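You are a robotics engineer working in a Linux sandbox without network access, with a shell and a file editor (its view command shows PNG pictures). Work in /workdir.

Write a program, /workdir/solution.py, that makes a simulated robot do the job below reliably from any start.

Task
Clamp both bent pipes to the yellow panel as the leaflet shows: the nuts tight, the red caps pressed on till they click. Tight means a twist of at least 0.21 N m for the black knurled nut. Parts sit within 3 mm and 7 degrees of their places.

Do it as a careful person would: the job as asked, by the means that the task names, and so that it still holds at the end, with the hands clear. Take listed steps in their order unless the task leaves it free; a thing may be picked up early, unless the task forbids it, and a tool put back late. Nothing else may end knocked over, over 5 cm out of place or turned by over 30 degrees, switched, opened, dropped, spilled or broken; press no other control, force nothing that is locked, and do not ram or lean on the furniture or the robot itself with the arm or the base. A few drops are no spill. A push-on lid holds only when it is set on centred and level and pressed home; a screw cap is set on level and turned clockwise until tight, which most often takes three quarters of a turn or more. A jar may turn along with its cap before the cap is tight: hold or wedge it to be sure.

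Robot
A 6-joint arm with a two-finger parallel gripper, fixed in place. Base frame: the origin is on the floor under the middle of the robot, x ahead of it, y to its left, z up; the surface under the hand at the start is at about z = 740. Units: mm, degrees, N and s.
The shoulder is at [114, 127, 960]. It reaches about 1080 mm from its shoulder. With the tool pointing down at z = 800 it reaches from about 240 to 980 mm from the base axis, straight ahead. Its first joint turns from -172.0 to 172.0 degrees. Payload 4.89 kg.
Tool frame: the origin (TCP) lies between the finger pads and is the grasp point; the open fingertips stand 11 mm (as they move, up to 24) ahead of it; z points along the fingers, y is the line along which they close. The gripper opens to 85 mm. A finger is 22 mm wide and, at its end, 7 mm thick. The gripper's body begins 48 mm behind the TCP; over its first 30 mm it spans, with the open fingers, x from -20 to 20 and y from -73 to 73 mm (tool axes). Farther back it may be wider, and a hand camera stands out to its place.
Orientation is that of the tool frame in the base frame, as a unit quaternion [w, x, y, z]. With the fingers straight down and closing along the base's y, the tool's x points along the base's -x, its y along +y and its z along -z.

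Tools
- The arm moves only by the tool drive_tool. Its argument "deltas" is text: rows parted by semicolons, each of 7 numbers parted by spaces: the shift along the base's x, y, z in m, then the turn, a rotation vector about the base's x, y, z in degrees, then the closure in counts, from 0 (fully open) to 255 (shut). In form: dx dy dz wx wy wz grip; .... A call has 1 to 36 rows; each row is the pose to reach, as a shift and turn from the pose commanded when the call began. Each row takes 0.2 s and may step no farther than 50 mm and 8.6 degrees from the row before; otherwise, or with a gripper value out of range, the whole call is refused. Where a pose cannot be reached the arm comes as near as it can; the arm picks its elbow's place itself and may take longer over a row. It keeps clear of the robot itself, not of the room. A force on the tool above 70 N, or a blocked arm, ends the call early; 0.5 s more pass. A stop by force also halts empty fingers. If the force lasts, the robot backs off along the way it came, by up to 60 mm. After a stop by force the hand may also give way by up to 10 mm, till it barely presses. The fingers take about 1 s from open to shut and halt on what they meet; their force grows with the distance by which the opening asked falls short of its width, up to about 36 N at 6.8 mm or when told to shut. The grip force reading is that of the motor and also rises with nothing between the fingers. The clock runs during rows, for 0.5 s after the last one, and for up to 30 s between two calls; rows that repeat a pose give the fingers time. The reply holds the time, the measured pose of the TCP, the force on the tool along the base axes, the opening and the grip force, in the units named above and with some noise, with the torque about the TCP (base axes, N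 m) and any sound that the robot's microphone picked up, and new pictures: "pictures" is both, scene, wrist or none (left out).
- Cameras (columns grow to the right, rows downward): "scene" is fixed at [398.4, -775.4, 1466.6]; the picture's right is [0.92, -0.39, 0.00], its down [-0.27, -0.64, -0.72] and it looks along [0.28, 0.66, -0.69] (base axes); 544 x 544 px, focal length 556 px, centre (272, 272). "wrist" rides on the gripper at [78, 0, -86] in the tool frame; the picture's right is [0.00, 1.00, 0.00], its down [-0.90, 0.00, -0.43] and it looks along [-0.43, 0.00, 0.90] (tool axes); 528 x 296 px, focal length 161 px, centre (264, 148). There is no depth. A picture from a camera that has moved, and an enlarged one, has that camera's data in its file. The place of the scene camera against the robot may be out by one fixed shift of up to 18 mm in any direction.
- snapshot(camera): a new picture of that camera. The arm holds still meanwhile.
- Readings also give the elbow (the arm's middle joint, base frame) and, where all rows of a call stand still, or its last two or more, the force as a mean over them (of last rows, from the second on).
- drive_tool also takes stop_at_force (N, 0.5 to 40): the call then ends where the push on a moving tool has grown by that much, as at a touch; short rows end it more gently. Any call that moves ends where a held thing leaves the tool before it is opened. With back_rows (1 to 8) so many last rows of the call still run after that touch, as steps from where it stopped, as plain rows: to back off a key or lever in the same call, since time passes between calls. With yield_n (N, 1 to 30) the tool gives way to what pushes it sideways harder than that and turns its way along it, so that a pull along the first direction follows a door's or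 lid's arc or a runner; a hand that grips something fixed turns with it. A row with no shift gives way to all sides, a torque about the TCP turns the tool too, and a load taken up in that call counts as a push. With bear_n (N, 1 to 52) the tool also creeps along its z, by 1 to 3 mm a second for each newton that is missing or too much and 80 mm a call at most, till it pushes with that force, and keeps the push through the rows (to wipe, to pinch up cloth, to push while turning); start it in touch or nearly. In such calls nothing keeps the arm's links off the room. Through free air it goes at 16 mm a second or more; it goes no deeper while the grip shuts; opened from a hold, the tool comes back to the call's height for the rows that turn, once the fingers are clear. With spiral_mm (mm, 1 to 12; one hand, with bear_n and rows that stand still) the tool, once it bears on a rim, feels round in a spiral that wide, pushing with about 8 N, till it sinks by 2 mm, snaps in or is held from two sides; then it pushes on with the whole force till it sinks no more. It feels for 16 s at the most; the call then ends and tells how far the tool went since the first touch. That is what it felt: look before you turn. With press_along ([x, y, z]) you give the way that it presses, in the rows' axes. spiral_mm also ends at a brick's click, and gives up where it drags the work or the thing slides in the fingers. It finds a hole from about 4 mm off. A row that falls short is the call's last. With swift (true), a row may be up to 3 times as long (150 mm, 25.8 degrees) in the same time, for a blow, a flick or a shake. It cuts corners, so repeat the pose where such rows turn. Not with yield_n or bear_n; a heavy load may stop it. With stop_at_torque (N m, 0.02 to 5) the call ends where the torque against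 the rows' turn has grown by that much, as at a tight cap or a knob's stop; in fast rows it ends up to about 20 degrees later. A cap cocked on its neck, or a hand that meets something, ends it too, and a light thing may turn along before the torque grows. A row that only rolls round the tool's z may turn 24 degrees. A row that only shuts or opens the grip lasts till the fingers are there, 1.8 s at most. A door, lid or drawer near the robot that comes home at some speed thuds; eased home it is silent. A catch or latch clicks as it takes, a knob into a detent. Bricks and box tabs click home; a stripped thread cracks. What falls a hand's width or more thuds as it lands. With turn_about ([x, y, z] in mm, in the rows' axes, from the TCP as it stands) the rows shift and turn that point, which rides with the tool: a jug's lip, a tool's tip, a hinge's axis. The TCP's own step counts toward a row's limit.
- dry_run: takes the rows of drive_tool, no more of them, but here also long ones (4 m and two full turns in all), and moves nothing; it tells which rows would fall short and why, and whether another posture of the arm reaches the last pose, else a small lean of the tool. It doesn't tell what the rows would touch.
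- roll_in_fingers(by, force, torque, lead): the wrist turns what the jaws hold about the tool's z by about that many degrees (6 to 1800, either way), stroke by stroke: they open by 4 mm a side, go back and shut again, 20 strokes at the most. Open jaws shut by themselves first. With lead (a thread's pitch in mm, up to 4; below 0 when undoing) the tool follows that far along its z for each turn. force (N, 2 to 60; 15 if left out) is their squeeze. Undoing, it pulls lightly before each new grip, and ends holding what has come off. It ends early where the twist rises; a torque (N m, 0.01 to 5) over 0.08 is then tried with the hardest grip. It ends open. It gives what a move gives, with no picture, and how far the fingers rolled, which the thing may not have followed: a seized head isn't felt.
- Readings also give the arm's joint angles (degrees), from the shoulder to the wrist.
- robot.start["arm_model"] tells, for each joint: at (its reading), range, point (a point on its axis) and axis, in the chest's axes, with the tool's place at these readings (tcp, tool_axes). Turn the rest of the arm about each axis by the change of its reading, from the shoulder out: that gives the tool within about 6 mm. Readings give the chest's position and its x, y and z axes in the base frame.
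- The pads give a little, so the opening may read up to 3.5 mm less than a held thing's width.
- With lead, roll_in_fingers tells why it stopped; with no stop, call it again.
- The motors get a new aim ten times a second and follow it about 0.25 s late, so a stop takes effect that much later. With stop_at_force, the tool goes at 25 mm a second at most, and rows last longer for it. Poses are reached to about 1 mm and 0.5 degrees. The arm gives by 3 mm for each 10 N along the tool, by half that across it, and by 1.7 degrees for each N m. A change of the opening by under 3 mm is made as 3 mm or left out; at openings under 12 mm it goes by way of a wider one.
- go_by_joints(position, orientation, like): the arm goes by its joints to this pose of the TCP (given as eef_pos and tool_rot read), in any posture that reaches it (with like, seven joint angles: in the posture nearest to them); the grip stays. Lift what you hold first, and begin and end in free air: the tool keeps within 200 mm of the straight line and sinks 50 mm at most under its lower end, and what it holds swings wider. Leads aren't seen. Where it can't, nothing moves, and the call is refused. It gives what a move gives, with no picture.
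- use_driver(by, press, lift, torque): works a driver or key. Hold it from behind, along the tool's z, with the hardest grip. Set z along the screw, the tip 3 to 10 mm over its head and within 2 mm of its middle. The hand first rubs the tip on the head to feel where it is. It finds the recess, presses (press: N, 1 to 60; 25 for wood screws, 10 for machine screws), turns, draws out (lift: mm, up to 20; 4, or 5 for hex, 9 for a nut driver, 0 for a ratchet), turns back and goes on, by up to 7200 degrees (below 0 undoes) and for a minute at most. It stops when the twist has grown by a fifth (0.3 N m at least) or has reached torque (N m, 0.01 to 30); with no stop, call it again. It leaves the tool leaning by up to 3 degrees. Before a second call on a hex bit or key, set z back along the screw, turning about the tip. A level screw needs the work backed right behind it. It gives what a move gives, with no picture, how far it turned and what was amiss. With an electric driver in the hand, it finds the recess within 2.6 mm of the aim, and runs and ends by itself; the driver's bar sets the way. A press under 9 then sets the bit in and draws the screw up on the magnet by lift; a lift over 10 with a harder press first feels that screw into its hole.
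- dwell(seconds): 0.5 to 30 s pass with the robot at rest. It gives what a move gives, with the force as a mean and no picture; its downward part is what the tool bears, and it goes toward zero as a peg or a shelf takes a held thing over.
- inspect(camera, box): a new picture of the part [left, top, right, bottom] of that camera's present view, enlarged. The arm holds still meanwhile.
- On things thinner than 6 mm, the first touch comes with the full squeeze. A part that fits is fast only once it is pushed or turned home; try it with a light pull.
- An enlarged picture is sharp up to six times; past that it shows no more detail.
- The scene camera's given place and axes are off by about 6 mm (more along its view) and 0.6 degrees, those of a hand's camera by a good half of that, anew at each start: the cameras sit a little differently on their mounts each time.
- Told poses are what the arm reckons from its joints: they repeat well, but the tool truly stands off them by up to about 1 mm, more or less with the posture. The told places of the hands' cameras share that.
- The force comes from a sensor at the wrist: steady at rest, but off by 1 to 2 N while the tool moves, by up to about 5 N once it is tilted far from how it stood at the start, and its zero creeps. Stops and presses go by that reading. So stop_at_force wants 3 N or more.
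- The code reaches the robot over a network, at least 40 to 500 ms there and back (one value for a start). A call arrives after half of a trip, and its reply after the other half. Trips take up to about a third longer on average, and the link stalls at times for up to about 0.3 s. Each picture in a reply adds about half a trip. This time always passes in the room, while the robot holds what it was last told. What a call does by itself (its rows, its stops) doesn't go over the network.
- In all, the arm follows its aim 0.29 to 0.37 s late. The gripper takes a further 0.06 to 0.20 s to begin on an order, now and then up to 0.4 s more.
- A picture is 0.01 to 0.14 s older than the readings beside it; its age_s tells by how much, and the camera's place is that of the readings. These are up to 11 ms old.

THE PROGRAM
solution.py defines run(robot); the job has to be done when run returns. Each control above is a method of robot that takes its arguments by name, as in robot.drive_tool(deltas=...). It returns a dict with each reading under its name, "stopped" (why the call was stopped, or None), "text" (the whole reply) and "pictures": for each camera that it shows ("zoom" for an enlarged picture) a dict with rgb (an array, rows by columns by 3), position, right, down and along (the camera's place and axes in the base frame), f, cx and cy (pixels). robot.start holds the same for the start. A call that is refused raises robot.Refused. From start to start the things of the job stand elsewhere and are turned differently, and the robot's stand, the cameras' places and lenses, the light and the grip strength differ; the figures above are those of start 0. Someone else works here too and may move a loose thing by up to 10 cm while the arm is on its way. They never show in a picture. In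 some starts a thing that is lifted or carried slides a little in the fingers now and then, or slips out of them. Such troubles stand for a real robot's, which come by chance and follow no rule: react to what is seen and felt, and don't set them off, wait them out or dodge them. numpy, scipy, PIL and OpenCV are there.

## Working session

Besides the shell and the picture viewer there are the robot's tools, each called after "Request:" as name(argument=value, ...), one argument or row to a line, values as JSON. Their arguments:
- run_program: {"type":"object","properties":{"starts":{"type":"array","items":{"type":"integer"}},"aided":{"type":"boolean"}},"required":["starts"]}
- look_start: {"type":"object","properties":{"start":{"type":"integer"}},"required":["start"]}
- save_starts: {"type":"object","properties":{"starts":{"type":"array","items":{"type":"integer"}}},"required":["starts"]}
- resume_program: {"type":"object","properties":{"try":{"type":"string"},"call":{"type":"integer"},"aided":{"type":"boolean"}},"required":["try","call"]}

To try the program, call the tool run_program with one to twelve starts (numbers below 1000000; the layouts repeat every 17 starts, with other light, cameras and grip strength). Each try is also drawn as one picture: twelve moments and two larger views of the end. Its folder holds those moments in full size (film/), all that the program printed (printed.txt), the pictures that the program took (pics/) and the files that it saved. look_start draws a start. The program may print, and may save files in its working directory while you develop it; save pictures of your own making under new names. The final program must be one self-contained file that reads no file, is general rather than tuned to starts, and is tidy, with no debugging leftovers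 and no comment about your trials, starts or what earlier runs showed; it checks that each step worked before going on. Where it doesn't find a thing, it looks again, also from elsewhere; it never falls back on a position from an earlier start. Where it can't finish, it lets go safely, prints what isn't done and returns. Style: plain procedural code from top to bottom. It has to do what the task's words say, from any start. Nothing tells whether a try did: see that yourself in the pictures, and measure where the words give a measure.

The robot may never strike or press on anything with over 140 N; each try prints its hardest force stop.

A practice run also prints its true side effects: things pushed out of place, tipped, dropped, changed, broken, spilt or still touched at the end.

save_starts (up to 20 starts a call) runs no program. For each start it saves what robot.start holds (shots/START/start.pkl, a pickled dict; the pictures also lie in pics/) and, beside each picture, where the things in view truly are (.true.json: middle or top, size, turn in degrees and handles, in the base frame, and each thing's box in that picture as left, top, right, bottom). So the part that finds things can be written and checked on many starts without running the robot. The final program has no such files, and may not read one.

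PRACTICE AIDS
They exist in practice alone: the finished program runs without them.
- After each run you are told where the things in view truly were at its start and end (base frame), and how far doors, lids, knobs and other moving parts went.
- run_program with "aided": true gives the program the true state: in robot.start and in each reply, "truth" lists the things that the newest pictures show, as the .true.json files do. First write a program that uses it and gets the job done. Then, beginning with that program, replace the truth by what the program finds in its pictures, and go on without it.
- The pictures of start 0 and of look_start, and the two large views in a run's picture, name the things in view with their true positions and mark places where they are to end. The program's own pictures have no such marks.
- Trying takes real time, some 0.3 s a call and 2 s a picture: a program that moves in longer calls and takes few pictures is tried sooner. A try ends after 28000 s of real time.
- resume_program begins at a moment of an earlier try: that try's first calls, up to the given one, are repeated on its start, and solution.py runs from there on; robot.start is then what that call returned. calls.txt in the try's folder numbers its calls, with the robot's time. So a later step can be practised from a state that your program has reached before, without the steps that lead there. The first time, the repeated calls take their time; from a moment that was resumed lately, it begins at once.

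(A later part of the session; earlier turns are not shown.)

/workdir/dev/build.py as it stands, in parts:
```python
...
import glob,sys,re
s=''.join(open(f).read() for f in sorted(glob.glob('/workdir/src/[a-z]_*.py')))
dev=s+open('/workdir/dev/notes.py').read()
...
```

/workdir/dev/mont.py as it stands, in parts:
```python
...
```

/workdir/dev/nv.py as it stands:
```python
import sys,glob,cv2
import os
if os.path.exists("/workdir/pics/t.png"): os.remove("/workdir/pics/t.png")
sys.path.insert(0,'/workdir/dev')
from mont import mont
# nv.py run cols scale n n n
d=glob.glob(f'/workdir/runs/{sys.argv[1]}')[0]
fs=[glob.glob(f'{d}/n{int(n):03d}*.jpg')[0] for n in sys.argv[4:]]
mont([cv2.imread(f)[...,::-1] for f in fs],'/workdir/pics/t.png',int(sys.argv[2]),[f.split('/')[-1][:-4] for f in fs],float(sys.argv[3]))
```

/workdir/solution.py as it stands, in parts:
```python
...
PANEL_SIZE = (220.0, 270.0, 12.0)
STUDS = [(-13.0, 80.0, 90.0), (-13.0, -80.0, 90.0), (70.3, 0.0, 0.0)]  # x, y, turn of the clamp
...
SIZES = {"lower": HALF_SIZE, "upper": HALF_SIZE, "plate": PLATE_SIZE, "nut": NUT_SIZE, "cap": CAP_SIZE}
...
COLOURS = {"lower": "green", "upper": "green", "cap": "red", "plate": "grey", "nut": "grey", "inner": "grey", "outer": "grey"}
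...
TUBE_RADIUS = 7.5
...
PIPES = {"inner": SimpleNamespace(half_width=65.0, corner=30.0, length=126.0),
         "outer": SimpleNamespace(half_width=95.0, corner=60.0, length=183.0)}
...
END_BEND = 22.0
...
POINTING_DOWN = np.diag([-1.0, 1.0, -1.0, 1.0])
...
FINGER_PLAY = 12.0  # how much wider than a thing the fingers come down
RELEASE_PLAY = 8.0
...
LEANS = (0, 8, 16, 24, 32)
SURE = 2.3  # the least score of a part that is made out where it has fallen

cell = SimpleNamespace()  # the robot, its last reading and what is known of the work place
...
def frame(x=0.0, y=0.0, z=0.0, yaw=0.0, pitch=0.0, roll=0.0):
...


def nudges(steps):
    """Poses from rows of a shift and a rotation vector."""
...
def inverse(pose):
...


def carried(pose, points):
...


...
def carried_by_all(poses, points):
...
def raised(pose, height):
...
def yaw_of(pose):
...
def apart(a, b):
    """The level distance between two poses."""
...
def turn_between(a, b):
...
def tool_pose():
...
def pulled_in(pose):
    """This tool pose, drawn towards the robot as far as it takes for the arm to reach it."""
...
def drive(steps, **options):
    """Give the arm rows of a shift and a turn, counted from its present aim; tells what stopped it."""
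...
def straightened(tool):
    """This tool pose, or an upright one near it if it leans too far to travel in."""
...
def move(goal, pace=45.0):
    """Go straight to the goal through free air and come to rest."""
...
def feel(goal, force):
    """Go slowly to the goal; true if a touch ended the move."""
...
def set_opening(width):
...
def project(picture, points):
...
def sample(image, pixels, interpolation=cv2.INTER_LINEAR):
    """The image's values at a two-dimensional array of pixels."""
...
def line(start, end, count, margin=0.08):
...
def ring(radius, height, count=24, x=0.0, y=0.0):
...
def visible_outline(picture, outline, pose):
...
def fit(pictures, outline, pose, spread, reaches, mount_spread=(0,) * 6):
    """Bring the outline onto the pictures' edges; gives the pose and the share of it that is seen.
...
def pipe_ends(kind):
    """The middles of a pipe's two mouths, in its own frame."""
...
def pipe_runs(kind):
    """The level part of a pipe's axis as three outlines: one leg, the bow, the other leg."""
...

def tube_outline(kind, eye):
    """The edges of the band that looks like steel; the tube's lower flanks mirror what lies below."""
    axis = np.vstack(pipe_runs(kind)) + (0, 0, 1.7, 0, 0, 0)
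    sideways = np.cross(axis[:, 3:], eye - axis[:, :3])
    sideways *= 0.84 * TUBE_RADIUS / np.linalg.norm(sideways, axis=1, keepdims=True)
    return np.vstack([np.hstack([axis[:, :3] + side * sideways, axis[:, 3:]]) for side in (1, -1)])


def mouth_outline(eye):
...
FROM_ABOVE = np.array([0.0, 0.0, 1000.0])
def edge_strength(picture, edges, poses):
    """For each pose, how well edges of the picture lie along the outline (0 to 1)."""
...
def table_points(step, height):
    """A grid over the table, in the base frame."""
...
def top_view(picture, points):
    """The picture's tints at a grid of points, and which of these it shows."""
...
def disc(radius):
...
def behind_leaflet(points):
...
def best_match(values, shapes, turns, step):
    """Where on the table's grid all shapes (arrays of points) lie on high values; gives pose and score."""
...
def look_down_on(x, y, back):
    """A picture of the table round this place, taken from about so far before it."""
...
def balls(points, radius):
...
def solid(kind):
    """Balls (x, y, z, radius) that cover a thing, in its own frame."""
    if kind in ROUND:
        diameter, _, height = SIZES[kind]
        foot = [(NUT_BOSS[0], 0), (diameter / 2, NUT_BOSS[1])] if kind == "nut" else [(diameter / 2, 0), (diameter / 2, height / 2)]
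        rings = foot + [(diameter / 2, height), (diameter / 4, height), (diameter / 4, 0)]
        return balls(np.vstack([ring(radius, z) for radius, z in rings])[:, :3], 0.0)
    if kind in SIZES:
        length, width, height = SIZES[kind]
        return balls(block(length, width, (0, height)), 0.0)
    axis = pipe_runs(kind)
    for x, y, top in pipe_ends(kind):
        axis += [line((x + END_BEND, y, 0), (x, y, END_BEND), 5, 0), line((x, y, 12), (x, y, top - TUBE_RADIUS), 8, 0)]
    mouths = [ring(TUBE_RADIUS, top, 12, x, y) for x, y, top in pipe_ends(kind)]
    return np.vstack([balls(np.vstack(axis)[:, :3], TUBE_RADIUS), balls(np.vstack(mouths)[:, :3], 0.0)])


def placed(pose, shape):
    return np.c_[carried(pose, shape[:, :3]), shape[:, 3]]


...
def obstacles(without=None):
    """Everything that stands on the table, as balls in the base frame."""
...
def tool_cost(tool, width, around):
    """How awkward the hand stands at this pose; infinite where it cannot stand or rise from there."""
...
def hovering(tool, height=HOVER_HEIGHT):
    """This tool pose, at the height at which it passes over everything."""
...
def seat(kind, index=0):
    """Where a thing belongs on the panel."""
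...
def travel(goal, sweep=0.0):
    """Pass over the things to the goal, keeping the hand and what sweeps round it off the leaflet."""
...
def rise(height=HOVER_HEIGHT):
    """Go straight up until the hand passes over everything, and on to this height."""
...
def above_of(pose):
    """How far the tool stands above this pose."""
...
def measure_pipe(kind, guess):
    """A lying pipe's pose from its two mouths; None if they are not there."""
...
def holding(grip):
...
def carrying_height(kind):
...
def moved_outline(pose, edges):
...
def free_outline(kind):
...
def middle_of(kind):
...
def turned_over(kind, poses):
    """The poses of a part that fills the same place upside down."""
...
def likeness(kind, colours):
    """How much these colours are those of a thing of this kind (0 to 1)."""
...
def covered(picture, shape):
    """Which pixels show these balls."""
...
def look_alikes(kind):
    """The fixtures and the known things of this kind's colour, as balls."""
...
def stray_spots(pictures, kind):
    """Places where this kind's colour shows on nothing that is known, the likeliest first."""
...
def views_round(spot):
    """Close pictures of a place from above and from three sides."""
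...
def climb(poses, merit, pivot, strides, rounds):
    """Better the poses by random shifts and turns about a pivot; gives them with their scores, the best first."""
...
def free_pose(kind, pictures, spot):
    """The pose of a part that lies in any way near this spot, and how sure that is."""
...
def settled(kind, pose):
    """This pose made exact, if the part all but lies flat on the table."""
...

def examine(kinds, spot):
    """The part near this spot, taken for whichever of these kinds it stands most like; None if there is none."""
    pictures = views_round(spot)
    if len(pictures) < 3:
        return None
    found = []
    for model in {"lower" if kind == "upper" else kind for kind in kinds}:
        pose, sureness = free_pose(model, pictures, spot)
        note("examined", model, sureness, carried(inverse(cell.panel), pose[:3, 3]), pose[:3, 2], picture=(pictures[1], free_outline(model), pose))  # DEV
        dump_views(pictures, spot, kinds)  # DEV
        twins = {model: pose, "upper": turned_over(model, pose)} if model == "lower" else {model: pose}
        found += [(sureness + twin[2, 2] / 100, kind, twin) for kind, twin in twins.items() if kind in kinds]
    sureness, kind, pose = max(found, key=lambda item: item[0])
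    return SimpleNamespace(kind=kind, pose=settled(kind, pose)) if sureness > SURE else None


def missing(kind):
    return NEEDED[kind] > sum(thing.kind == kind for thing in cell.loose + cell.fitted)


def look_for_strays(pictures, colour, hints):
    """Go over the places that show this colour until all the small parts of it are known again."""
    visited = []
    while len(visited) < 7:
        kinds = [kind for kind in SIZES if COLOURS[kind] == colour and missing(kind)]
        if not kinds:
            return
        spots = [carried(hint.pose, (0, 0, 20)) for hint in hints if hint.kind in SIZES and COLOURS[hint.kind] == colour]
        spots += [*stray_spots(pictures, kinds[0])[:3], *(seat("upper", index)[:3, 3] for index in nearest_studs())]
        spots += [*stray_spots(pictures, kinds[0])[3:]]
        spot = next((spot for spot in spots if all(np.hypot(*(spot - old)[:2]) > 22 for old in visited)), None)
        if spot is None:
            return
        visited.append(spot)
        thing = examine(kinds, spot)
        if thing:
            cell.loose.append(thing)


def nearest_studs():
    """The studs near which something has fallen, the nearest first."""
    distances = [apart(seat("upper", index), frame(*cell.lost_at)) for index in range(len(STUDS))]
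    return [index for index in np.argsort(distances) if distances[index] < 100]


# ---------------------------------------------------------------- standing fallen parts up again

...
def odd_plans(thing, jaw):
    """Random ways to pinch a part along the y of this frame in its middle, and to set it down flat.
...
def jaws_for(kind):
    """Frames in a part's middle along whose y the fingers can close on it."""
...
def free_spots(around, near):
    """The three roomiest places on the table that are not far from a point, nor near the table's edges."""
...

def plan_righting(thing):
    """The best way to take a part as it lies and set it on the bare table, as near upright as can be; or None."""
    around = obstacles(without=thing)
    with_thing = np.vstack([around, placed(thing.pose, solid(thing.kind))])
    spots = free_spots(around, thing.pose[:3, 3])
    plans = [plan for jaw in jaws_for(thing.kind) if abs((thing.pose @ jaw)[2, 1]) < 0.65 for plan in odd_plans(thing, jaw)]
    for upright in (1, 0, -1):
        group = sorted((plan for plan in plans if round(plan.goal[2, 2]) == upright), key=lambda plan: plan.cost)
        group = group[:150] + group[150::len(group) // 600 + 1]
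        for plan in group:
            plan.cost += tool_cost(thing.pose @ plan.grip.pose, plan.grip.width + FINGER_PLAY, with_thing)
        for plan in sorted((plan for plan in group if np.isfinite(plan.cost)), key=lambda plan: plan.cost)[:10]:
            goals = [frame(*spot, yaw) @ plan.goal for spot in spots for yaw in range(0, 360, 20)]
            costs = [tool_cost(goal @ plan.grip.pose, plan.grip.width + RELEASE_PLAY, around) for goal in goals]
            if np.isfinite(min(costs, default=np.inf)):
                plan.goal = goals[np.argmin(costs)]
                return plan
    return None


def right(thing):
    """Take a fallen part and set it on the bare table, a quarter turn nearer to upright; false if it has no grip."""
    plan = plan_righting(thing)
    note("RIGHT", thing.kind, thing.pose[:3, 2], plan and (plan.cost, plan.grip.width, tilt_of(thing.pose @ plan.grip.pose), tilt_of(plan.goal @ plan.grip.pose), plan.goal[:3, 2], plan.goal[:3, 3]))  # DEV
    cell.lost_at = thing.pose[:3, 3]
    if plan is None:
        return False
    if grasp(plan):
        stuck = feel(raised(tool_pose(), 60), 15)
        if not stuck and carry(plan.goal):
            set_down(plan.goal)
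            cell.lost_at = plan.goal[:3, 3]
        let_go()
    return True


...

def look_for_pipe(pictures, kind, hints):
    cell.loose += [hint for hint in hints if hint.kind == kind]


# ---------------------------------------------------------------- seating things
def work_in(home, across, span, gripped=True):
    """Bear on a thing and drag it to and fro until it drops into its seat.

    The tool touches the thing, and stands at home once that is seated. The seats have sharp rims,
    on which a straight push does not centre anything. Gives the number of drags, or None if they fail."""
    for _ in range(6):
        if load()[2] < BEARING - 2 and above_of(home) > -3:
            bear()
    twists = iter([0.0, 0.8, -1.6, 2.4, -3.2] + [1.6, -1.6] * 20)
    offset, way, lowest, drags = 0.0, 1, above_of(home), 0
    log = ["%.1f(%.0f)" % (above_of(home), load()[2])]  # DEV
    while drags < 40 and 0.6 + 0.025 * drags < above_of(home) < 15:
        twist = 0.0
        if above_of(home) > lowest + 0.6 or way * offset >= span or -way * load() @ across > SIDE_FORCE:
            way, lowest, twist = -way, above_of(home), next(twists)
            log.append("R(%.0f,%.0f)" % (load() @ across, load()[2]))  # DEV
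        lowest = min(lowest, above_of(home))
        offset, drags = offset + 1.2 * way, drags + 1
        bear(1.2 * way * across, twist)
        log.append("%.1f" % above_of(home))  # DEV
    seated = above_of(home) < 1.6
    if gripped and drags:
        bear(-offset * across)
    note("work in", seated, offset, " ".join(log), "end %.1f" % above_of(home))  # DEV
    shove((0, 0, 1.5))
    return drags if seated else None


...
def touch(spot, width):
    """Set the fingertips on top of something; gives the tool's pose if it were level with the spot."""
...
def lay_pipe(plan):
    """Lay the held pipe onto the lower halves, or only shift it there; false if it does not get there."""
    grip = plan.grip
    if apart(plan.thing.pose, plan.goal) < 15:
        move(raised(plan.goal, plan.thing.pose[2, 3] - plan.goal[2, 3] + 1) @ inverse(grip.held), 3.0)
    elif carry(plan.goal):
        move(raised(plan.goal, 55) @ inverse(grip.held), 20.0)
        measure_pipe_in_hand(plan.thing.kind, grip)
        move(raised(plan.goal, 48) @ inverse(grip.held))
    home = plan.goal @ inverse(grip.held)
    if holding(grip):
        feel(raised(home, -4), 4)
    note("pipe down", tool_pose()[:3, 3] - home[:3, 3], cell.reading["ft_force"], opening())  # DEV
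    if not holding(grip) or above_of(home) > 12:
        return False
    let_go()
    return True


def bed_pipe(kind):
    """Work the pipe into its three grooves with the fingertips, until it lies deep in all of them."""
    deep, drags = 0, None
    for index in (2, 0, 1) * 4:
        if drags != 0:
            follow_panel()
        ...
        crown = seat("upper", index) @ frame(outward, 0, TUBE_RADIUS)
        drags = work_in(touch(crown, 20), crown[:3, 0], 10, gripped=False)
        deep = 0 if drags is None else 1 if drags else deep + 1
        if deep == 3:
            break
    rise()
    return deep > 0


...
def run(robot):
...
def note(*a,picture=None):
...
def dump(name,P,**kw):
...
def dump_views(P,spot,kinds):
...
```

View /workdir/runs/057_start43/film.png

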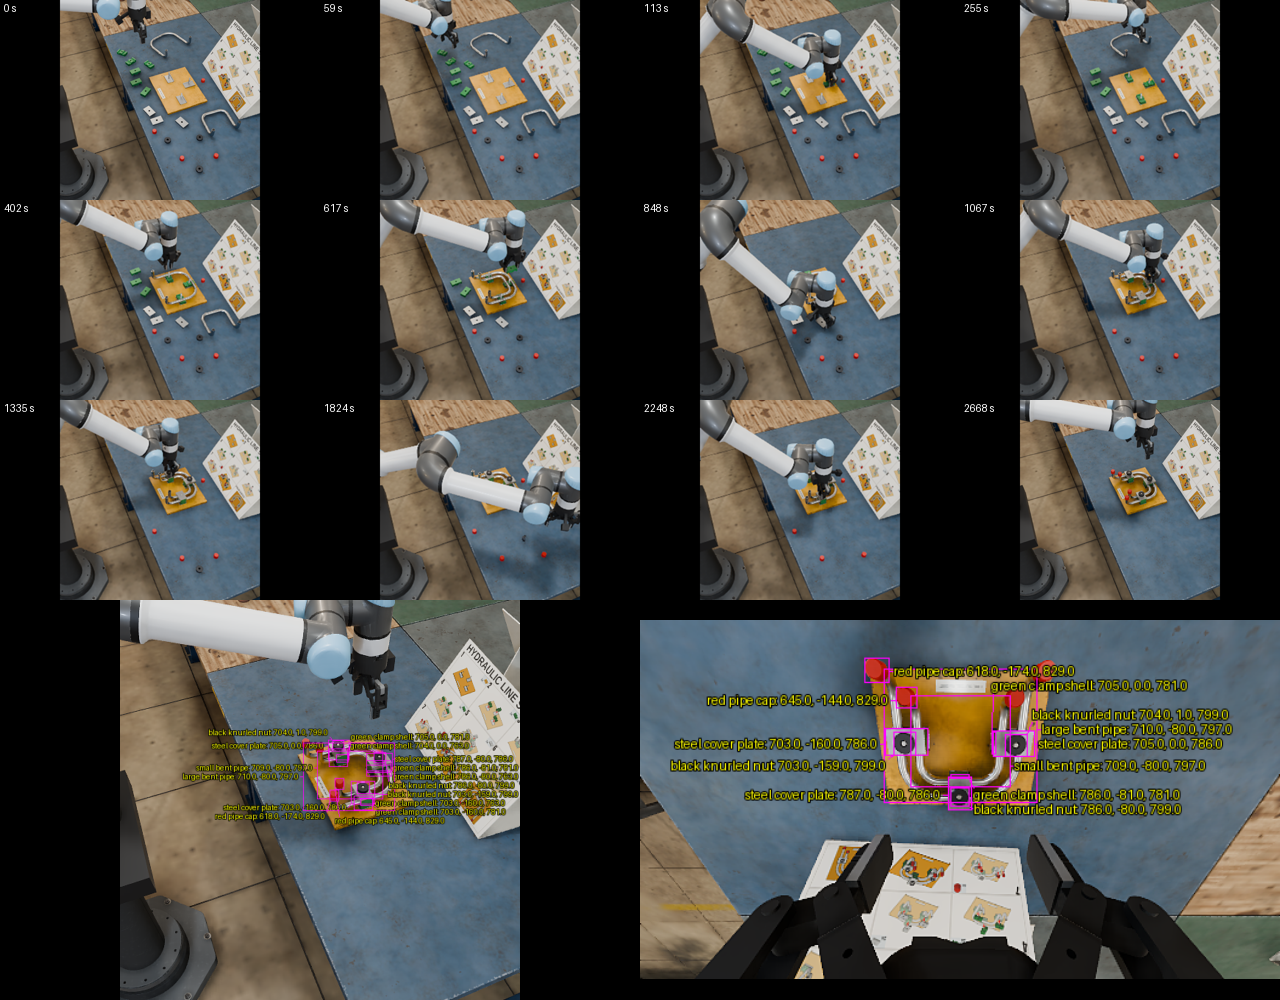

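```bash
cd /workdir && sed -n 3,32p runs/057_start43/printed.txt | cut -c1-200; python3 dev/nv.py '057*' 3 1.0 2 4 43 47 44 51 53 49 55; cat dev/u5.py; cat dev/off.py
```

```text
  44.9 found ['cap', 'cap', 'cap', 'cap', 'inner', 'lower', 'lower', 'lower', 'nut', 'nut', 'nut', 'nut', 'outer', 'plate', 'plate', 'plate', 'upper', 'upper', 'upper'] [718.49 -77.96 752.44] 0.04 
== STEP 21 lower 2 t=44.9
  54.8 panel [-0.08 -0.03] -0.00 1.00 
  59.1 look lower 0.83 0.91 [-0.11 -1.01] [n001]
  67.7 gripped lower 30.00 lean 0.00 30.00 32.90 [0.0, -0.2, 0.6] [556.1  218.67 770.78] 
  74.6 in hand lower 0.73 [ 1.42 -0.27  0.03] [0.01 1.49 0.05] 30.00 [n002]
  77.2 down lower [-0.08  0.31 52.04] entry 50.50 [0.1, 0.1, 0.6] 
  84.9 spiral [-2.18  0.31  1.44] [-0.7, 0.3, 0.6] stopped in row 2: it sank and bears again, or is held from two sides; the commanded pose is now the measured one 
 110.2 work in True -0.00 1.2(10) 1.2 1.2 1.3 R(-7,7) 1.2 1.2 1.2 1.2 1.1 1.1 R(7,6) 1.1 1.1 1.1 1.1 1.1 1.2 R(-7,8) 1.1 1.1 1.0 end 1.0 
 119.4 panel [0.03 0.15] 0.05 1.00 
 128.6 excess lower 2 -0.47 
== STEP 20 lower 0 t=128.6
 135.9 panel [-0.33 -0.07] -0.03 0.99 
 140.8 look lower 0.84 0.87 [-0.06  0.65] [n003]
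 148.5 gripped lower 56.00 lean 0.00 56.10 32.30 [-0.3, 0.1, -0.3] [532.96 314.2  765.01] 
 155.6 in hand lower 0.76 [ 0.46 -0.37 -0.02] [-0.09  0.89  0.09] 56.10 [n004]
 158.3 down lower [ 0.65  0.13 49.12] entry 50.50 [-0.1, -0.2, -0.2] 
 178.8 spiral [-0.65 -0.67 -1.18] [-1.2, -4.5, 8.8] None 
 181.0 work in True 0.00 -1.2(10) end -1.2 
 190.4 panel [-1.48 -1.47] -0.65 1.00 
 198.0 excess lower 0 -0.37 
== STEP 19 lower 1 t=198.0
 203.4 panel [-0.15  0.06] -0.02 0.99 
 207.2 look lower 0.85 0.87 [ 0.13 -0.42] [n005]
 214.7 gripped lower 56.00 lean 0.00 56.10 32.50 [0.1, -0.3, 0.4] [646.8  154.41 765.01] 
 221.6 in hand lower 0.72 [0.13 0.12 0.01] [-0.03 -1.02  0.07] 56.10 [n006]
 226.2 down lower [0.28 0.12 0.29] entry 50.50 [0.2, -0.1, 0.4] 
 228.4 work in True 0.00 0.2(9) end 0.2 
 237.6 panel [-0.3  -0.03] 0.01 0.99 
 245.4 excess lower 1 -0.67 
from off import *
import time
cell.chance=np.random.default_rng(int(os.environ.get('SEED',0))) if (os:=__import__('os')) else 0
fs=sorted(glob.glob(f'../runs/{sys.argv[1]}/ex*.pkl')); fs=[fs[int(i)-1] for i in sys.argv[2:]]
ims=[];N=[]
for f in fs:
    d=loadex(f); R=[]
    for kind in [k for k in d['kinds'] if k!='upper']:
        t=time.time(); r=free_pose(kind,d['pics'],d['spot']); R.append((r[2],kind,r[0]))
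        print(f[-8:-4],kind,'support %.2f score %.2f region %.2f twin %.2f dsup %.2f'%r[1:],'up',r[0][:3,2],'low %.1f'%(carried(r[0],solid(kind)[:,:3])[:,2].min()-cell.table),'%.1f s'%(time.time()-t),flush=True)
    _,kind,pose=max(R,key=lambda r:r[0])
    V=[]
    for p in d['pics']:
        im=overlay(p,[(free_outline(kind),pose)]); u,v=project(p,carried(pose,(0,0,7))).astype(int); im=np.pad(im,((90,90),(110,110),(0,0)))
        u=np.clip(u,0,527); v=np.clip(v,0,295); V.append(im[v:v+180,u:u+220])
    ims+=V+[V[0]*0]*(4-len(V)); N+=[f[-8:-4]+kind]*4
mont(ims,'/workdir/pics/t.png',8,N,0.9)
import sys,json,glob,pickle; sys.path.insert(0,'/workdir/dev')
import sol
from sol import *
from mont import mont
np.set_printoptions(precision=2,suppress=True,linewidth=200)
MOUNT0=np.eye(4); MOUNT0[:3,:3]=Rotation.from_euler('xyz',[-25.47,0,90],degrees=True).as_matrix(); MOUNT0[:3,3]=[77.5,-.1,-86.6]
cell.mounts={'wrist':np.eye(4),'scene':np.eye(4)}
cell.reading=dict(tool_rot=[0,0,1,0],eef_pos=[0,0,2000],grip_width=85)
def loadpic(f,camera='wrist',width=85):
    d=json.load(open(f[:-4]+'.json')); d['rgb']=cv2.imread(f)[...,::-1]
    p=as_picture(d,camera); p.opening=width
    if camera=='wrist': p.tool=p.told@inverse(MOUNT0)
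    return p
def overlay(p,items=(),pts=None):
    im=np.clip(p.image,0,255).astype(np.uint8).copy()
    for outline,pose in items:
        E=visible_outline(p,outline,pose)
        for u,v in project(p,carried(pose,E[:,:3])): cv2.circle(im,(int((u-.5)*16),int((v-.5)*16)),13,(255,0,255),-1,cv2.LINE_AA,4)
    if pts is not None:
        for u,v in project(p,pts): cv2.circle(im,(int((u-.5)*16),int((v-.5)*16)),24,(0,255,255),-1,cv2.LINE_AA,4)
    return im
def loadsv(f):
    d=pickle.load(open(f,'rb'))
    for p in d['pics']: p.image=p.image.astype(np.float32)
    cell.panel,cell.table,cell.mounts=d['panel'],d['table'],d['mounts']
    return d['pics']
def loadex(f):
    d=pickle.load(open(f,'rb'))
    for p in d['pics']: p.image=p.image.astype(np.float32)
    vars(cell).update(d['cell']); return d
```

View /workdir/pics/t.png

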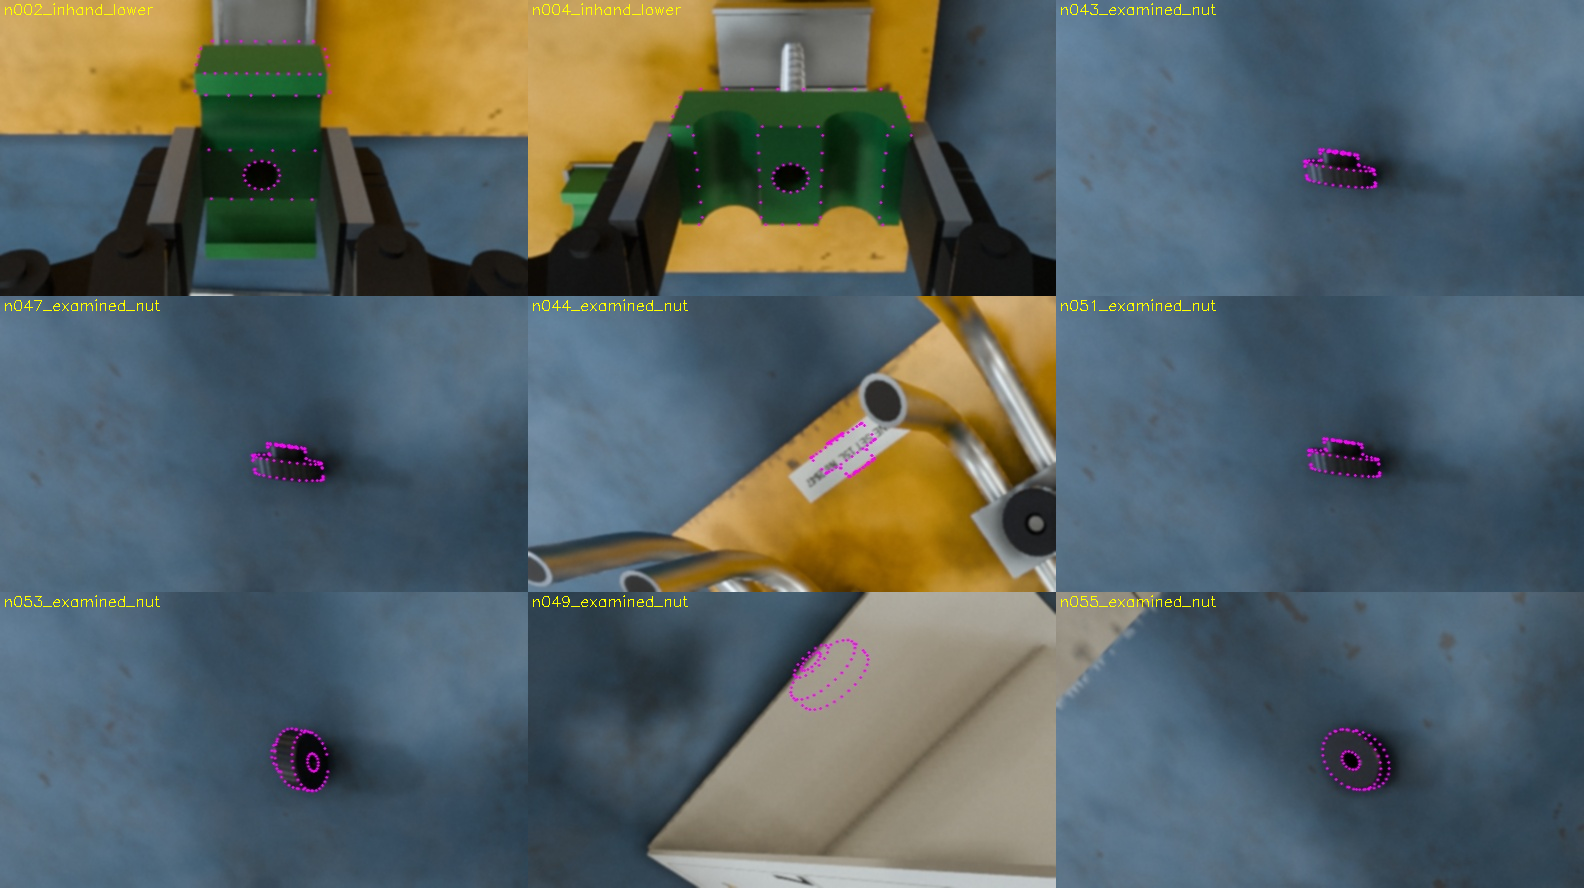

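```bash
cd /workdir && cat > dev/ed.py <<'E'
A,B,C,D,E,S,F,G=['/workdir/src/'+x+'.py' for x in 'a_base b_panel c_find d_plan e_hand e_stray f_fit g_job'.split()]
def sub(path,a,b):
    s=open(path).read(); assert s.count(a)==1,(path,a,s.count(a))
    open(path,'w').write(s.replace(a,b))
def between(path,a,b,new):
    s=open(path).read(); i=s.index(a); j=s.index(b,i+1) if b else len(s)
    open(path,'w').write(s[:i]+new+s[j:])
E
python3 - <<'E'
import sys; sys.path.insert(0,'/workdir/dev')
from ed import *
sub(A,'SURE = 2.3  # the least score of a part that is made out where it has fallen\n',
 'LIKELY, SURE = 1.8, 2.6  # scores of a part that is made out where it has fallen\n')
between(S,'def examine(','def missing(','''def examine(kinds, spot):
    """The likeliest part of these kinds near this spot, taken for the kind that it stands most like."""
    pictures = views_round(spot)
    found = [SimpleNamespace(sureness=0.0)]
    for model in sorted({"lower" if kind == "upper" else kind for kind in kinds}) if len(pictures) > 2 else []:
        pose, sureness = free_pose(model, pictures, spot)
        note("examined", model, sureness, carried(inverse(cell.panel), pose[:3, 3]), pose[:3, 2], picture=(pictures[1], free_outline(model), pose))  # DEV
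        dump_views(pictures, spot, kinds)  # DEV
        twins = {model: pose, "upper": turned_over(model, pose)} if model == "lower" else {model: pose}
        found += [SimpleNamespace(kind=kind, pose=settled(kind, twin), sureness=sureness + twin[2, 2] / 100)
                  for kind, twin in twins.items() if kind in kinds]
    return max(found, key=lambda thing: thing.sureness)


''')
between(S,'def look_for_strays(','def nearest_studs','''def look_for_strays(pictures, colour, hints):
    """Go over the places that show this colour until all the small parts of it are known again."""
    visited, doubtful = [], []
    while len(visited) < 8:
        kinds = [kind for kind in SIZES if COLOURS[kind] == colour and missing(kind)]
        if not kinds:
            return
        strays = list(stray_spots(pictures, kinds[0]))
        spots = [carried(hint.pose, (0, 0, 20)) for hint in hints if hint.kind in SIZES and COLOURS[hint.kind] == colour]
        spots += strays[:3] + studs_near(cell.lost_at) + strays[3:]
        spot = next((spot for spot in spots if all(np.hypot(*(spot - old)[:2]) > 22 for old in visited)), None)
        if spot is None:
            break
        visited.append(spot)
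        thing = examine(kinds, spot)
        if thing.sureness > LIKELY:
            (cell.loose if thing.sureness > SURE else doubtful).append(thing)
    for thing in sorted(doubtful, key=lambda thing: -thing.sureness):
        if missing(thing.kind) and all(apart(thing.pose, other.pose) > 10 for other in cell.loose):
            cell.loose.append(thing)


''')
between(S,'def nearest_studs','# ---------------------------------------------------------------- standing','''def studs_near(point):
    """The middles of the clamps that lie near this point, the nearest first."""
    middles = [seat("upper", index)[:3, 3] for index in range(len(STUDS))]
    distance = lambda middle: np.hypot(*(middle - point)[:2])
    return sorted((middle for middle in middles if distance(middle) < 100), key=distance)


def steel_bands(picture, kind):
    """Where a picture of the table shows narrow bands of bare steel; less so on what is known."""
    bands = cv2.morphologyEx(likeness(kind, picture.image), cv2.MORPH_TOPHAT, disc(10))
    return np.where(covered(picture, look_alikes(kind)), 0.4 * bands, bands)


def tube_match(kind, bands, poses):
    """For each pose, how well a pipe's axis runs along these pictures' bands."""
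    points = carried_by_all(poses, pipe_axis(kind))
    return np.mean([sample(band, project(picture, points)).mean(1) for picture, band in bands], axis=0)


def spot_pipe(pictures, kind):
    """The rough, level pose of a pipe that may lie on the panel or on other things."""
    bands = [(picture, steel_bands(picture, kind)) for picture in pictures]
    guesses = []
    for height in cell.table + np.array([10, 25, 40]):
        points = table_points(3.0, height)
        seen = np.max([sample(band, project(picture, points)) * top_view(picture, points)[3] for picture, band in bands], axis=0)
        seen = cv2.GaussianBlur(cv2.dilate(seen, disc(1)) * ~behind_leaflet(points), (0, 0), 1.5)
        pose, score = best_match(seen, [run[:, :3] for run in pipe_runs(kind)], range(0, 360, 4), 3.0)
        guesses.append((score, raised(pose, height - pose[2, 3])))
    note("spot pipe", [(round(float(s), 2), p[:2, 3], round(yaw_of(p))) for s, p in guesses])  # DEV
    return max(guesses, key=lambda guess: guess[0])[1]


def free_pipe_pose(kind, pictures, guess):
    """The pose of a pipe that lies somewhat as guessed, but may be tilted."""
    middle = frame(-PIPES[kind].length / 2)
    strides = np.array([1, 1, 1, 1, 1, 0.7])
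    poses = guess @ middle @ nudges(cell.chance.normal(size=(1500, 6)) * 12 * strides) @ inverse(middle)
    for blur, keep in ((7.0, 1500), (4.0, 300), (2.0, 30)):
        bands = [(picture, cv2.GaussianBlur(steel_bands(picture, kind), (0, 0), blur)) for picture in pictures]
        poses, scores = climb(poses[:keep], partial(tube_match, kind, bands), middle, 0.5 * blur * strides, 60)
    note("free pipe", kind, scores[0], poses[0][:3, 3], poses[0][:3, 2], picture=(pictures[0], partial(tube_outline, kind), poses[0]))  # DEV
    return poses[0]


def fit_mouths(kind, pictures, pose):
    """A pipe's pose made exact by close pictures of its mouths, and the share of their rims that is seen."""
    ends = [frame(*end) for end in pipe_ends(kind)]
    rims = np.vstack([moved_outline(end, mouth_outline(FROM_ABOVE)) for end in ends])
    shown = [(picture, visible_outline(picture, lambda eye: rims, pose)) for picture in pictures]
    merit = lambda poses: sum(edge_strength(picture, edges, poses) for picture, edges in shown if len(edges))
    poses = pose @ nudges(cell.chance.normal(size=(600, 6)) * (2, 2, 1, 1, 0.7, 0.7))
    poses, _ = climb(poses, merit, frame(), (0.7, 0.7, 0.3, 0.4, 0.3, 0.3), 40)
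    return fit(pictures, lambda eye: rims, poses[0], (2, 2, 1, 2, 2, 2), (1, 0.6, 0.4, 0.3))


def look_for_pipe(pictures, kind, hints):
    """Find a pipe again, flat on the table or wherever else it has come to lie."""
    for hint in hints:
        pose = measure_pipe(kind, hint.pose) if hint.kind == kind else None
        if pose is not None:
            cell.loose.append(SimpleNamespace(kind=kind, pose=pose))
            return
    guess = spot_pipe(pictures, kind)
    x, y, _ = carried(guess, (-PIPES[kind].length / 2, 0, 0))
    travel(straightened(hovering(tool_pose(), 250)))
    views = [look_down_on(x, y + beside, back) for beside, back in ((0, 200), (140, 40), (-140, 40))]
    pose = free_pipe_pose(kind, views, guess)
    close = [picture for end in carried(pose, pipe_ends(kind)) for picture in views_round(end)]
    dump("pipe%d.pkl" % cell.reading["t"], pictures + views + close, kind=kind)  # DEV
    pose, support = fit_mouths(kind, close, pose)
    note("pipe mouths", kind, support, pose[:3, 3], pose[:3, 2], picture=(views[0], partial(tube_outline, kind), pose))  # DEV
    if support > 0.5:
        cell.loose.append(SimpleNamespace(kind=kind, pose=pose))


''')
between(S,'\n\ndef look_for_pipe(pictures, kind, hints):\n    cell.loose +=',None,'')
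between(S,'def plan_righting','def right(','''def sequel_cost(kind, pose, around):
    """How awkward it will be to take a part that lies on its side at this pose, with the hand leaning over its top."""
    if abs(pose[2, 2]) > 0.5:
        return 0.0
    middle = (pose @ middle_of(kind))[:3, 3]
    over_top = frame(*middle + (0, 0, 10), np.degrees(np.arctan2(pose[1, 2], pose[0, 2])), 45) @ frame(z=25)
    return min(min(tool_cost(over_top @ frame(yaw=flip) @ POINTING_DOWN, 60, around), 50) for flip in (0, 180))


def plan_righting(thing):
    """The best way to take a part as it lies and set it on the bare table, as near upright as can be; or None."""
    around = obstacles(without=thing)
    with_thing = np.vstack([around, placed(thing.pose, solid(thing.kind))])
    spots = free_spots(around, thing.pose[:3, 3])
    plans = [plan for jaw in jaws_for(thing.kind) if abs((thing.pose @ jaw)[2, 1]) < 0.65 for plan in odd_plans(thing, jaw)]
    for upright in (1, 0, -1):
        group = sorted((plan for plan in plans if round(plan.goal[2, 2]) == upright), key=lambda plan: plan.cost)
        group = group[:150] + group[150::len(group) // 600 + 1]
        for plan in group:
            plan.cost += tool_cost(thing.pose @ plan.grip.pose, plan.grip.width + FINGER_PLAY, with_thing)
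        for plan in sorted((plan for plan in group if np.isfinite(plan.cost)), key=lambda plan: plan.cost)[:10]:
            goals = [frame(*spot, yaw) @ plan.goal for spot in spots for yaw in range(0, 360, 20)]
            costs = [tool_cost(goal @ plan.grip.pose, plan.grip.width + RELEASE_PLAY, around)
                     + sequel_cost(thing.kind, goal, around) for goal in goals]
            if np.isfinite(min(costs, default=np.inf)):
                plan.goal = goals[np.argmin(costs)]
                return plan
    return None


''')
between(D,'    axis = pipe_runs(kind)\n    for x, y, top','def placed','''    mouths = np.vstack([ring(TUBE_RADIUS, top, 12, x, y) for x, y, top in pipe_ends(kind)])
    return np.vstack([balls(pipe_axis(kind), TUBE_RADIUS), balls(mouths[:, :3], 0.0)])


''')
sub(C,'def tube_outline(','''def pipe_axis(kind):
    """Points along the whole of a pipe's axis."""
    axis = pipe_runs(kind)
    for x, y, top in pipe_ends(kind):
        axis += [line((x + END_BEND, y, 0), (x, y, END_BEND), 5, 0), line((x, y, 12), (x, y, top - TUBE_RADIUS), 8, 0)]
    return np.vstack(axis)[:, :3]


def tube_outline(''')
sub(G,'''    if apart(plan.thing.pose, plan.goal) < 15:
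''','''    if apart(plan.thing.pose, plan.goal) < 15 and np.linalg.norm(turn_between(plan.thing.pose, plan.goal)) < 4:
''')
E
cat > dev/x_slip.py <<'E'

# emulated drops, for practice only
import random
DROPS=dict(rate=0.0,kinds=None,panel=0.5,left=99)
_rng=random.Random(0)
_carry=carry
def carry(pose):
    kind,grip=cell.in_hand.thing.kind,cell.in_hand.grip
    import inspect as _i
    if _i.stack()[1].function in('bring','lay_pipe') and DROPS['left']>0 and (DROPS['kinds'] is None or kind in DROPS['kinds']) and _rng.random()<DROPS['rate']:
        DROPS['left']-=1
        rise(carrying_height(kind))
        if holding(grip):
            goal=pulled_in(hovering(pose@inverse(grip.held),carrying_height(kind))); first=straightened(tool_pose())
            limit = cell.panel[0, 3] + PANEL_SIZE[0] / 2 - (220.0 if kind in PIPES else 0.0)
            if _rng.random()<DROPS['panel']:
                travel(goal,220.0 if kind in PIPES else 0.0)
                d=goal[:2,3]-first[:2,3]; d=d/np.linalg.norm(d)*_rng.uniform(0,110 if kind not in PIPES else 140)
                move(frame(-d[0],-d[1],0)@goal)
            else:
                if first[0,3]>limit: first[0,3]=limit
                s=_rng.uniform(0,0.7); first[:2,3]+=s*(goal[:2,3]-first[:2,3]); travel(first)
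            w=cell.closure; cell.closure=int(255-2.975*(grip.width+25))
            a=_rng.uniform(0,6.28)
            drive([[i*10*np.cos(a),i*10*np.sin(a),0,0,0,0] for i in (1,2,3)]); cell.lost_at=tool_pose()[:3,3]
            note('DROPPED',kind,carried(inverse(cell.panel),cell.lost_at)); set_opening(0)
            return False
    return _carry(pose)
E
python3 dev/build.py 057 18 15 && cat dev/x_slip.py >> solution.py && echo "DROPS.update(rate=0.75,kinds=('outer','inner'),panel=0.85,left=5); _rng.seed(1)" >> solution.py
```

```text
057_start43 ['145 245.4 s drive_tool\n']
```

Request:
resume_program(
  try="057_start43",
  call=145,
)

```text
start 43: the program ran to its end; ended at 755 s after 336 calls; force stops 0; side effects: none; picture: runs/058_start43/film.png
truly, at the start (base frame, mm): 
truly, at the end (base frame, mm): 
21] -0.00 1.00 
 361.7 mouth 1.00 [-0.03 -0.01  0.  ] [n007]
 370.1 mouth 1.00 [-0.32 -0.36  0.  ] [n008]
 376.3 mouth 1.00 [0.23 0.05 0.  ] [n009]
 383.4 gripped outer 15.00 lean 0.00 15.20 32.80 [-0.7, -0.3, 0.0] [759.99 169.25 798.02] 
 395.8 in hand outer 0.65 0.71 [ 1.08 -0.25 -0.15] [0.93 1.35 0.72] [n010]
 400.1 pipe down [0.64 0.08 0.4 ] [0.7, -0.7, -0.7] 15.20 
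 409.6 mouth 1.00 [ 0.11 -0.01 -3.78] [n011]
 413.0 mouth 1.00 [ 1.67  0.21 -3.54] [n012]
 413.0 pipe lies outer [0.11 0.11 1.67 0.1  0.9  1.61] -3.66 0.47 
 415.9 panel [-0.23  0.32] 0.02 0.88 
 467.9 work in False -9.60 5.7(6) 5.8 6.6 R(-4,9) 6.6 6.6 6.1 6.1 5.6 5.7 5.1 4.4 3.8 3.6 2.5 R(4,7) 2.2 2.3 2.8 R(-3,9) 3.3 3.3 2.7 R(3,6) 2.6 2.7 3.8 R(-4,11) 3.9 3.8 3.0 R(3,8) 2.9 3.0 4.4 R(-4,10) 4.5 4.6 4.0 R(2,6) 3.8 3.8 4.7 R(-4,10) 4.8 4.7 4.2 R(3,7) 4.0 4.7 R(-4,10) 4.8 end 4.8 
 475.5 panel [-0.31 -0.15] 0.00 0.94 
 486.1 work in True 0.00 0.5(7) end 0.5 
 523.5 work in True -9.60 3.0(7) 3.0 3.5 4.7 R(-5,11) 4.8 4.8 4.5 4.1 3.6 3.6 3.2 2.9 2.3 1.8 1.1 1.0 R(4,8) 1.1 1.1 1.1 1.1 1.8 R(-4,10) 1.9 1.8 1.2 1.1 end 1.1 
 532.2 panel [0.17 0.23] -0.03 0.87 
 559.3 work in True -9.60 5.7(8) 5.9 6.2 6.6 R(-4,8) 6.6 6.6 6.3 6.3 6.0 5.7 5.2 4.6 4.2 3.5 2.5 1.5 R(-0,6) 0.6 end 0.6 
 567.3 panel [-0.41 -0.18] 0.01 0.94 
 578.1 work in True 0.00 -0.2(7) end -0.2 
 589.5 work in True 0.00 -0.2(7) end -0.2 
== STEP 17 inner 0 t=592.5
 597.9 panel [0.05 0.27] -0.01 0.96 
 602.0 mouth 1.00 [-0.08 -1.03  0.  ] [n013]
 608.1 mouth 1.00 [-0.14 -0.35  0.  ] [n014]
 615.3 mouth 1.00 [-0.32 -0.25  0.  ] [n015]
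 622.4 gripped inner 15.00 lean 0.00 14.90 32.90 [0.4, -0.7, 0.0] [ 744.25 -408.03  802.02] 
 634.5 in hand inner 0.69 1.65 [ 0.73  0.06 -0.67] [0.15 1.22 1.65] [n016]
 639.0 pipe down [ 0.53 -0.81  0.3 ] [0.0, -0.5, 0.5] 14.90 
 648.2 mouth 1.00 [-1.22 -0.58 -1.98] [n017]
 651.2 mouth 1.00 [-1.02 -0.79 -2.21] [n018]
 651.2 pipe lies inner [-1.23 -0.69 -1.02 -0.69 -1.12 -0.48] -2.09 0.09 
 653.9 panel [-0.27 -0.08] 0.01 0.95 
 671.2 work in True -7.20 3.6(6) 4.8 R(-4,9) 4.8 4.4 3.8 3.4 2.4 1.7 0.5 end 0.5 
 677.5 panel [0.06 0.31] -0.02 0.98 
 688.4 work in True 0.00 -0.1(7) end -0.1 
 700.7 work in True 0.00 -0.1(7) end -0.1 
== STEP 16 outer 0 t=705.0
 710.3 panel [-0.15 -0.03] 0.02 0.98 
 718.9 work in True 0.00 0.2(6) end 0.2 
 732.7 work in True 0.00 0.0(6) end 0.0 
 745.4 work in True 0.00 -0.1(6) end -0.1 
Both pipes are clamped, the nuts are tight and the caps have clicked.
 749.7 PUT BACK False
```

```bash
cd /workdir; cat > dev/log.sh <<'E'
#!/bin/bash
# log.sh RUNGLOB : the notable lines of a run
for d in /workdir/runs/$1; do echo "=== $d"
grep -v -E " (look|mouth|gripped|in hand|down|excess|nut height|rolled|cap touched) |^   ex|EVENT snap" $d/printed.txt | awk '{ if ($2=="panel") { gsub(/[\[\]]/," "); if ($3*$3+$4*$4<0.8 && $6>0.8) next } if ($2=="work" && $5=="0.00" && NF<9) next; print }' | sed -e 's/stopped in row [0-9]*: //; s/; the commanded pose[^[]*/ /; s/np.float64//g; s/\(\.[0-9][0-9]\)[0-9]*/\1/g' | cut -c1-${2:-220}; done
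E
chmod +x dev/log.sh; dev/log.sh '058*'
```

```text
=== /workdir/runs/058_start43
 246.4 found ['cap', 'cap', 'cap', 'cap', 'inner', 'nut', 'nut', 'nut', 'nut', 'outer', 'plate', 'plate', 'plate', 'upper', 'upper', 'upper'] [716.77 -79.65 752.44] -0.59 
== STEP 18 outer 0 t=246.4
 282.3 EVENT thud the held thing left the tool [759.3 169.5 930.4] 0.00 
 282.3 PUT BACK False 
 347.3 examined cap 3.35 [158.26   6.57 -11.64] [ 0.03 -0.01  1.  ] [n006]
 347.3 STOCK [] [] 
 413.0 pipe lies outer [0.11 0.11 1.67 0.1  0.9  1.61] -3.66 0.47 
 467.9 work in False -9.60 5.7(6) 5.8 6.6 R(-4,9) 6.6 6.6 6.1 6.1 5.6 5.7 5.1 4.4 3.8 3.6 2.5 R(4,7) 2.2 2.3 2.8 R(-3,9) 3.3 3.3 2.7 R(3,6) 2.6 2.7 3.8 R(-4,11) 3.9 3.8 3.0 R(3,8) 2.9 3.0 4.4 R(-4,10) 4.5 4.6 4.0 R(2,6) 
 523.5 work in True -9.60 3.0(7) 3.0 3.5 4.7 R(-5,11) 4.8 4.8 4.5 4.1 3.6 3.6 3.2 2.9 2.3 1.8 1.1 1.0 R(4,8) 1.1 1.1 1.1 1.1 1.8 R(-4,10) 1.9 1.8 1.2 1.1 end 1.1 
 559.3 work in True -9.60 5.7(8) 5.9 6.2 6.6 R(-4,8) 6.6 6.6 6.3 6.3 6.0 5.7 5.2 4.6 4.2 3.5 2.5 1.5 R(-0,6) 0.6 end 0.6 
== STEP 17 inner 0 t=592.5
 651.2 pipe lies inner [-1.23 -0.69 -1.02 -0.69 -1.12 -0.48] -2.09 0.09 
 671.2 work in True -7.20 3.6(6) 4.8 R(-4,9) 4.8 4.4 3.8 3.4 2.4 1.7 0.5 end 0.5 
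== STEP 16 outer 0 t=705.0
Both pipes are clamped, the nuts are tight and the caps have clicked.
 749.7 PUT BACK False 
```

```bash
cd /workdir && python3 - <<'E'
import sys; sys.path.insert(0,'/workdir/dev')
from ed import *
sub(G,'        feel(raised(home, -4), 4)\n    note("pipe down"','        feel(raised(home, 0.5), 4)\n    note("pipe down"')
sub(G,'work_in(touch(crown, 20), crown[:3, 0], 10, gripped=False)','work_in(touch(crown, 20), -crown[:3, 0], 10, gripped=False)')
sub(F,'''    offset, way, lowest, drags = 0.0, 1, above_of(home), 0
''','''    offset, way, drags = 0.0, 1, 0
    first = lowest = above_of(home)
''')
sub(F,'''        twist = 0.0
        if above_of''','''        if not gripped and way * offset >= span and above_of(home) < first - 1:
            break
        twist = 0.0
        if above_of''')
E
python3 dev/build.py 057 18 15 && cat dev/x_slip.py >> solution.py && echo "DROPS.update(rate=1.0,kinds=('outer','inner'),panel=0.9,left=5); _rng.seed(2)" >> solution.py
```

```text
057_start43 ['145 245.4 s drive_tool\n']
```

Request:
resume_program(
  try="057_start43",
  call=145,
)

```text
start 43: the program ran to its end; ended at 960 s after 461 calls; force stops 0; side effects: none; picture: runs/059_start43/film.png
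truly, at the start (base frame, mm): 
truly, at the end (base frame, mm): 
el [-0.15 -0.12] 0.01 0.96 
 636.4 mouth 1.00 [-0.34  0.21  0.  ] [n019]
 643.6 gripped outer 15.00 lean 0.87 15.20 33.00 [-0.6, -1.5, 0.1] [ 553.06 -122.04  808.79] 
 645.7 EVENT None stopped in row 6: the held thing left the tool; the commanded pose is now the measured one [ 553.  -122.   885.6] 0.00 
 647.2 pipe down [-65.18  51.3  107.27] [0.3, -0.8, -0.5] 0.00 
 647.2 PUT BACK False 
 665.5 spot pipe [(0.97, array([743.14, -26.81]), -1), (0.95, array([737.17, -23.75]), -1), (0.83, array([734.26, -14.72]), 7)] 
 680.2 free pipe outer 0.84 [740.   -24.16 763.53] [-0.02  0.05  1.  ] [n020]
 703.6 pipe mouths outer 0.81 [736.4  -23.92 764.63] [-0.08  0.05  1.  ] [n021]
 703.6 STOCK [] [] 
 709.9 panel [-0.1   0.29] -0.03 0.96 
 713.4 mouth 0.79 [-0.17 -0.17  0.  ] [n022]
 720.7 gripped outer 15.00 lean 5.41 15.20 32.60 [0.2, -1.2, -0.2] [ 550.46 -117.33  805.49] 
 729.0 in hand outer 0.87 -0.01 [-1.63 -0.11 -0.01] [-0.46  1.81 -0.01] [n023]
 733.0 pipe down [0.14 0.64 1.68] [-0.1, -0.6, -0.4] 15.20 
 739.8 mouth 1.00 [-0.    0.54 -1.1 ] [n024]
 743.2 mouth 0.98 [0.78 0.62 0.68] [n025]
 743.2 pipe lies outer [-0.    0.58  0.78  0.58  0.39  1.33] -0.21 0.23 
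 746.1 panel [-0.19 -0.05] 0.04 0.93 
 759.1 work in True 3.60 1.5(7) 1.3 1.3 0.5 end 0.5 
 766.7 panel [ 0.1  -0.14] -0.00 0.96 
 777.9 work in True 0.00 -0.2(6) end -0.2 
 791.6 work in True 0.00 -0.1(8) end -0.1 
== STEP 17 inner 0 t=795.9
 801.3 panel [-0.19  0.25] 0.00 0.97 
 805.5 mouth 1.00 [-0.01 -1.21  0.  ] [n026]
 811.5 mouth 1.00 [-0.03 -0.09  0.  ] [n027]
 818.8 mouth 1.00 [-0.31 -0.03  0.  ] [n028]
 825.9 gripped inner 15.00 lean 0.00 14.90 32.80 [0.4, 0.0, 0.0] [ 744.33 -408.21  802.02] 
 837.9 in hand inner 0.65 1.22 [ 0.71  0.05 -0.7 ] [0.24 0.55 1.22] [n029]
 841.9 pipe down [0.63 0.16 1.7 ] [0.6, -0.5, 0.6] 14.90 
 851.8 mouth 1.00 [-0.83  1.   -2.09] [n030]
 854.7 mouth 1.00 [-1.29  0.79 -1.97] [n031]
 854.7 pipe lies inner [-0.83  0.89 -1.29  0.9  -1.07  0.45] -2.03 -0.20 
 857.4 panel [-0.1 -0.2] -0.02 0.98 
 874.7 work in True 9.60 5.4(7) 5.4 5.0 4.6 4.0 3.5 2.6 1.8 0.6 end 0.6 
 880.8 panel [-0.07  0.28] 0.02 0.96 
 891.3 work in True 0.00 -0.1(7) end -0.1 
 903.6 work in True 0.00 -0.1(7) end -0.1 
== STEP 16 outer 0 t=907.9
 913.4 panel [-0.09 -0.04] 0.01 0.96 
 922.3 work in True 0.00 0.1(6) end 0.1 
 936.2 work in True 0.00 -0.2(7) end -0.2 
 950.0 work in True 0.00 -0.2(8) end -0.2 
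Both pipes are clamped, the nuts are tight and the caps have clicked.
 954.3 PUT BACK False
```

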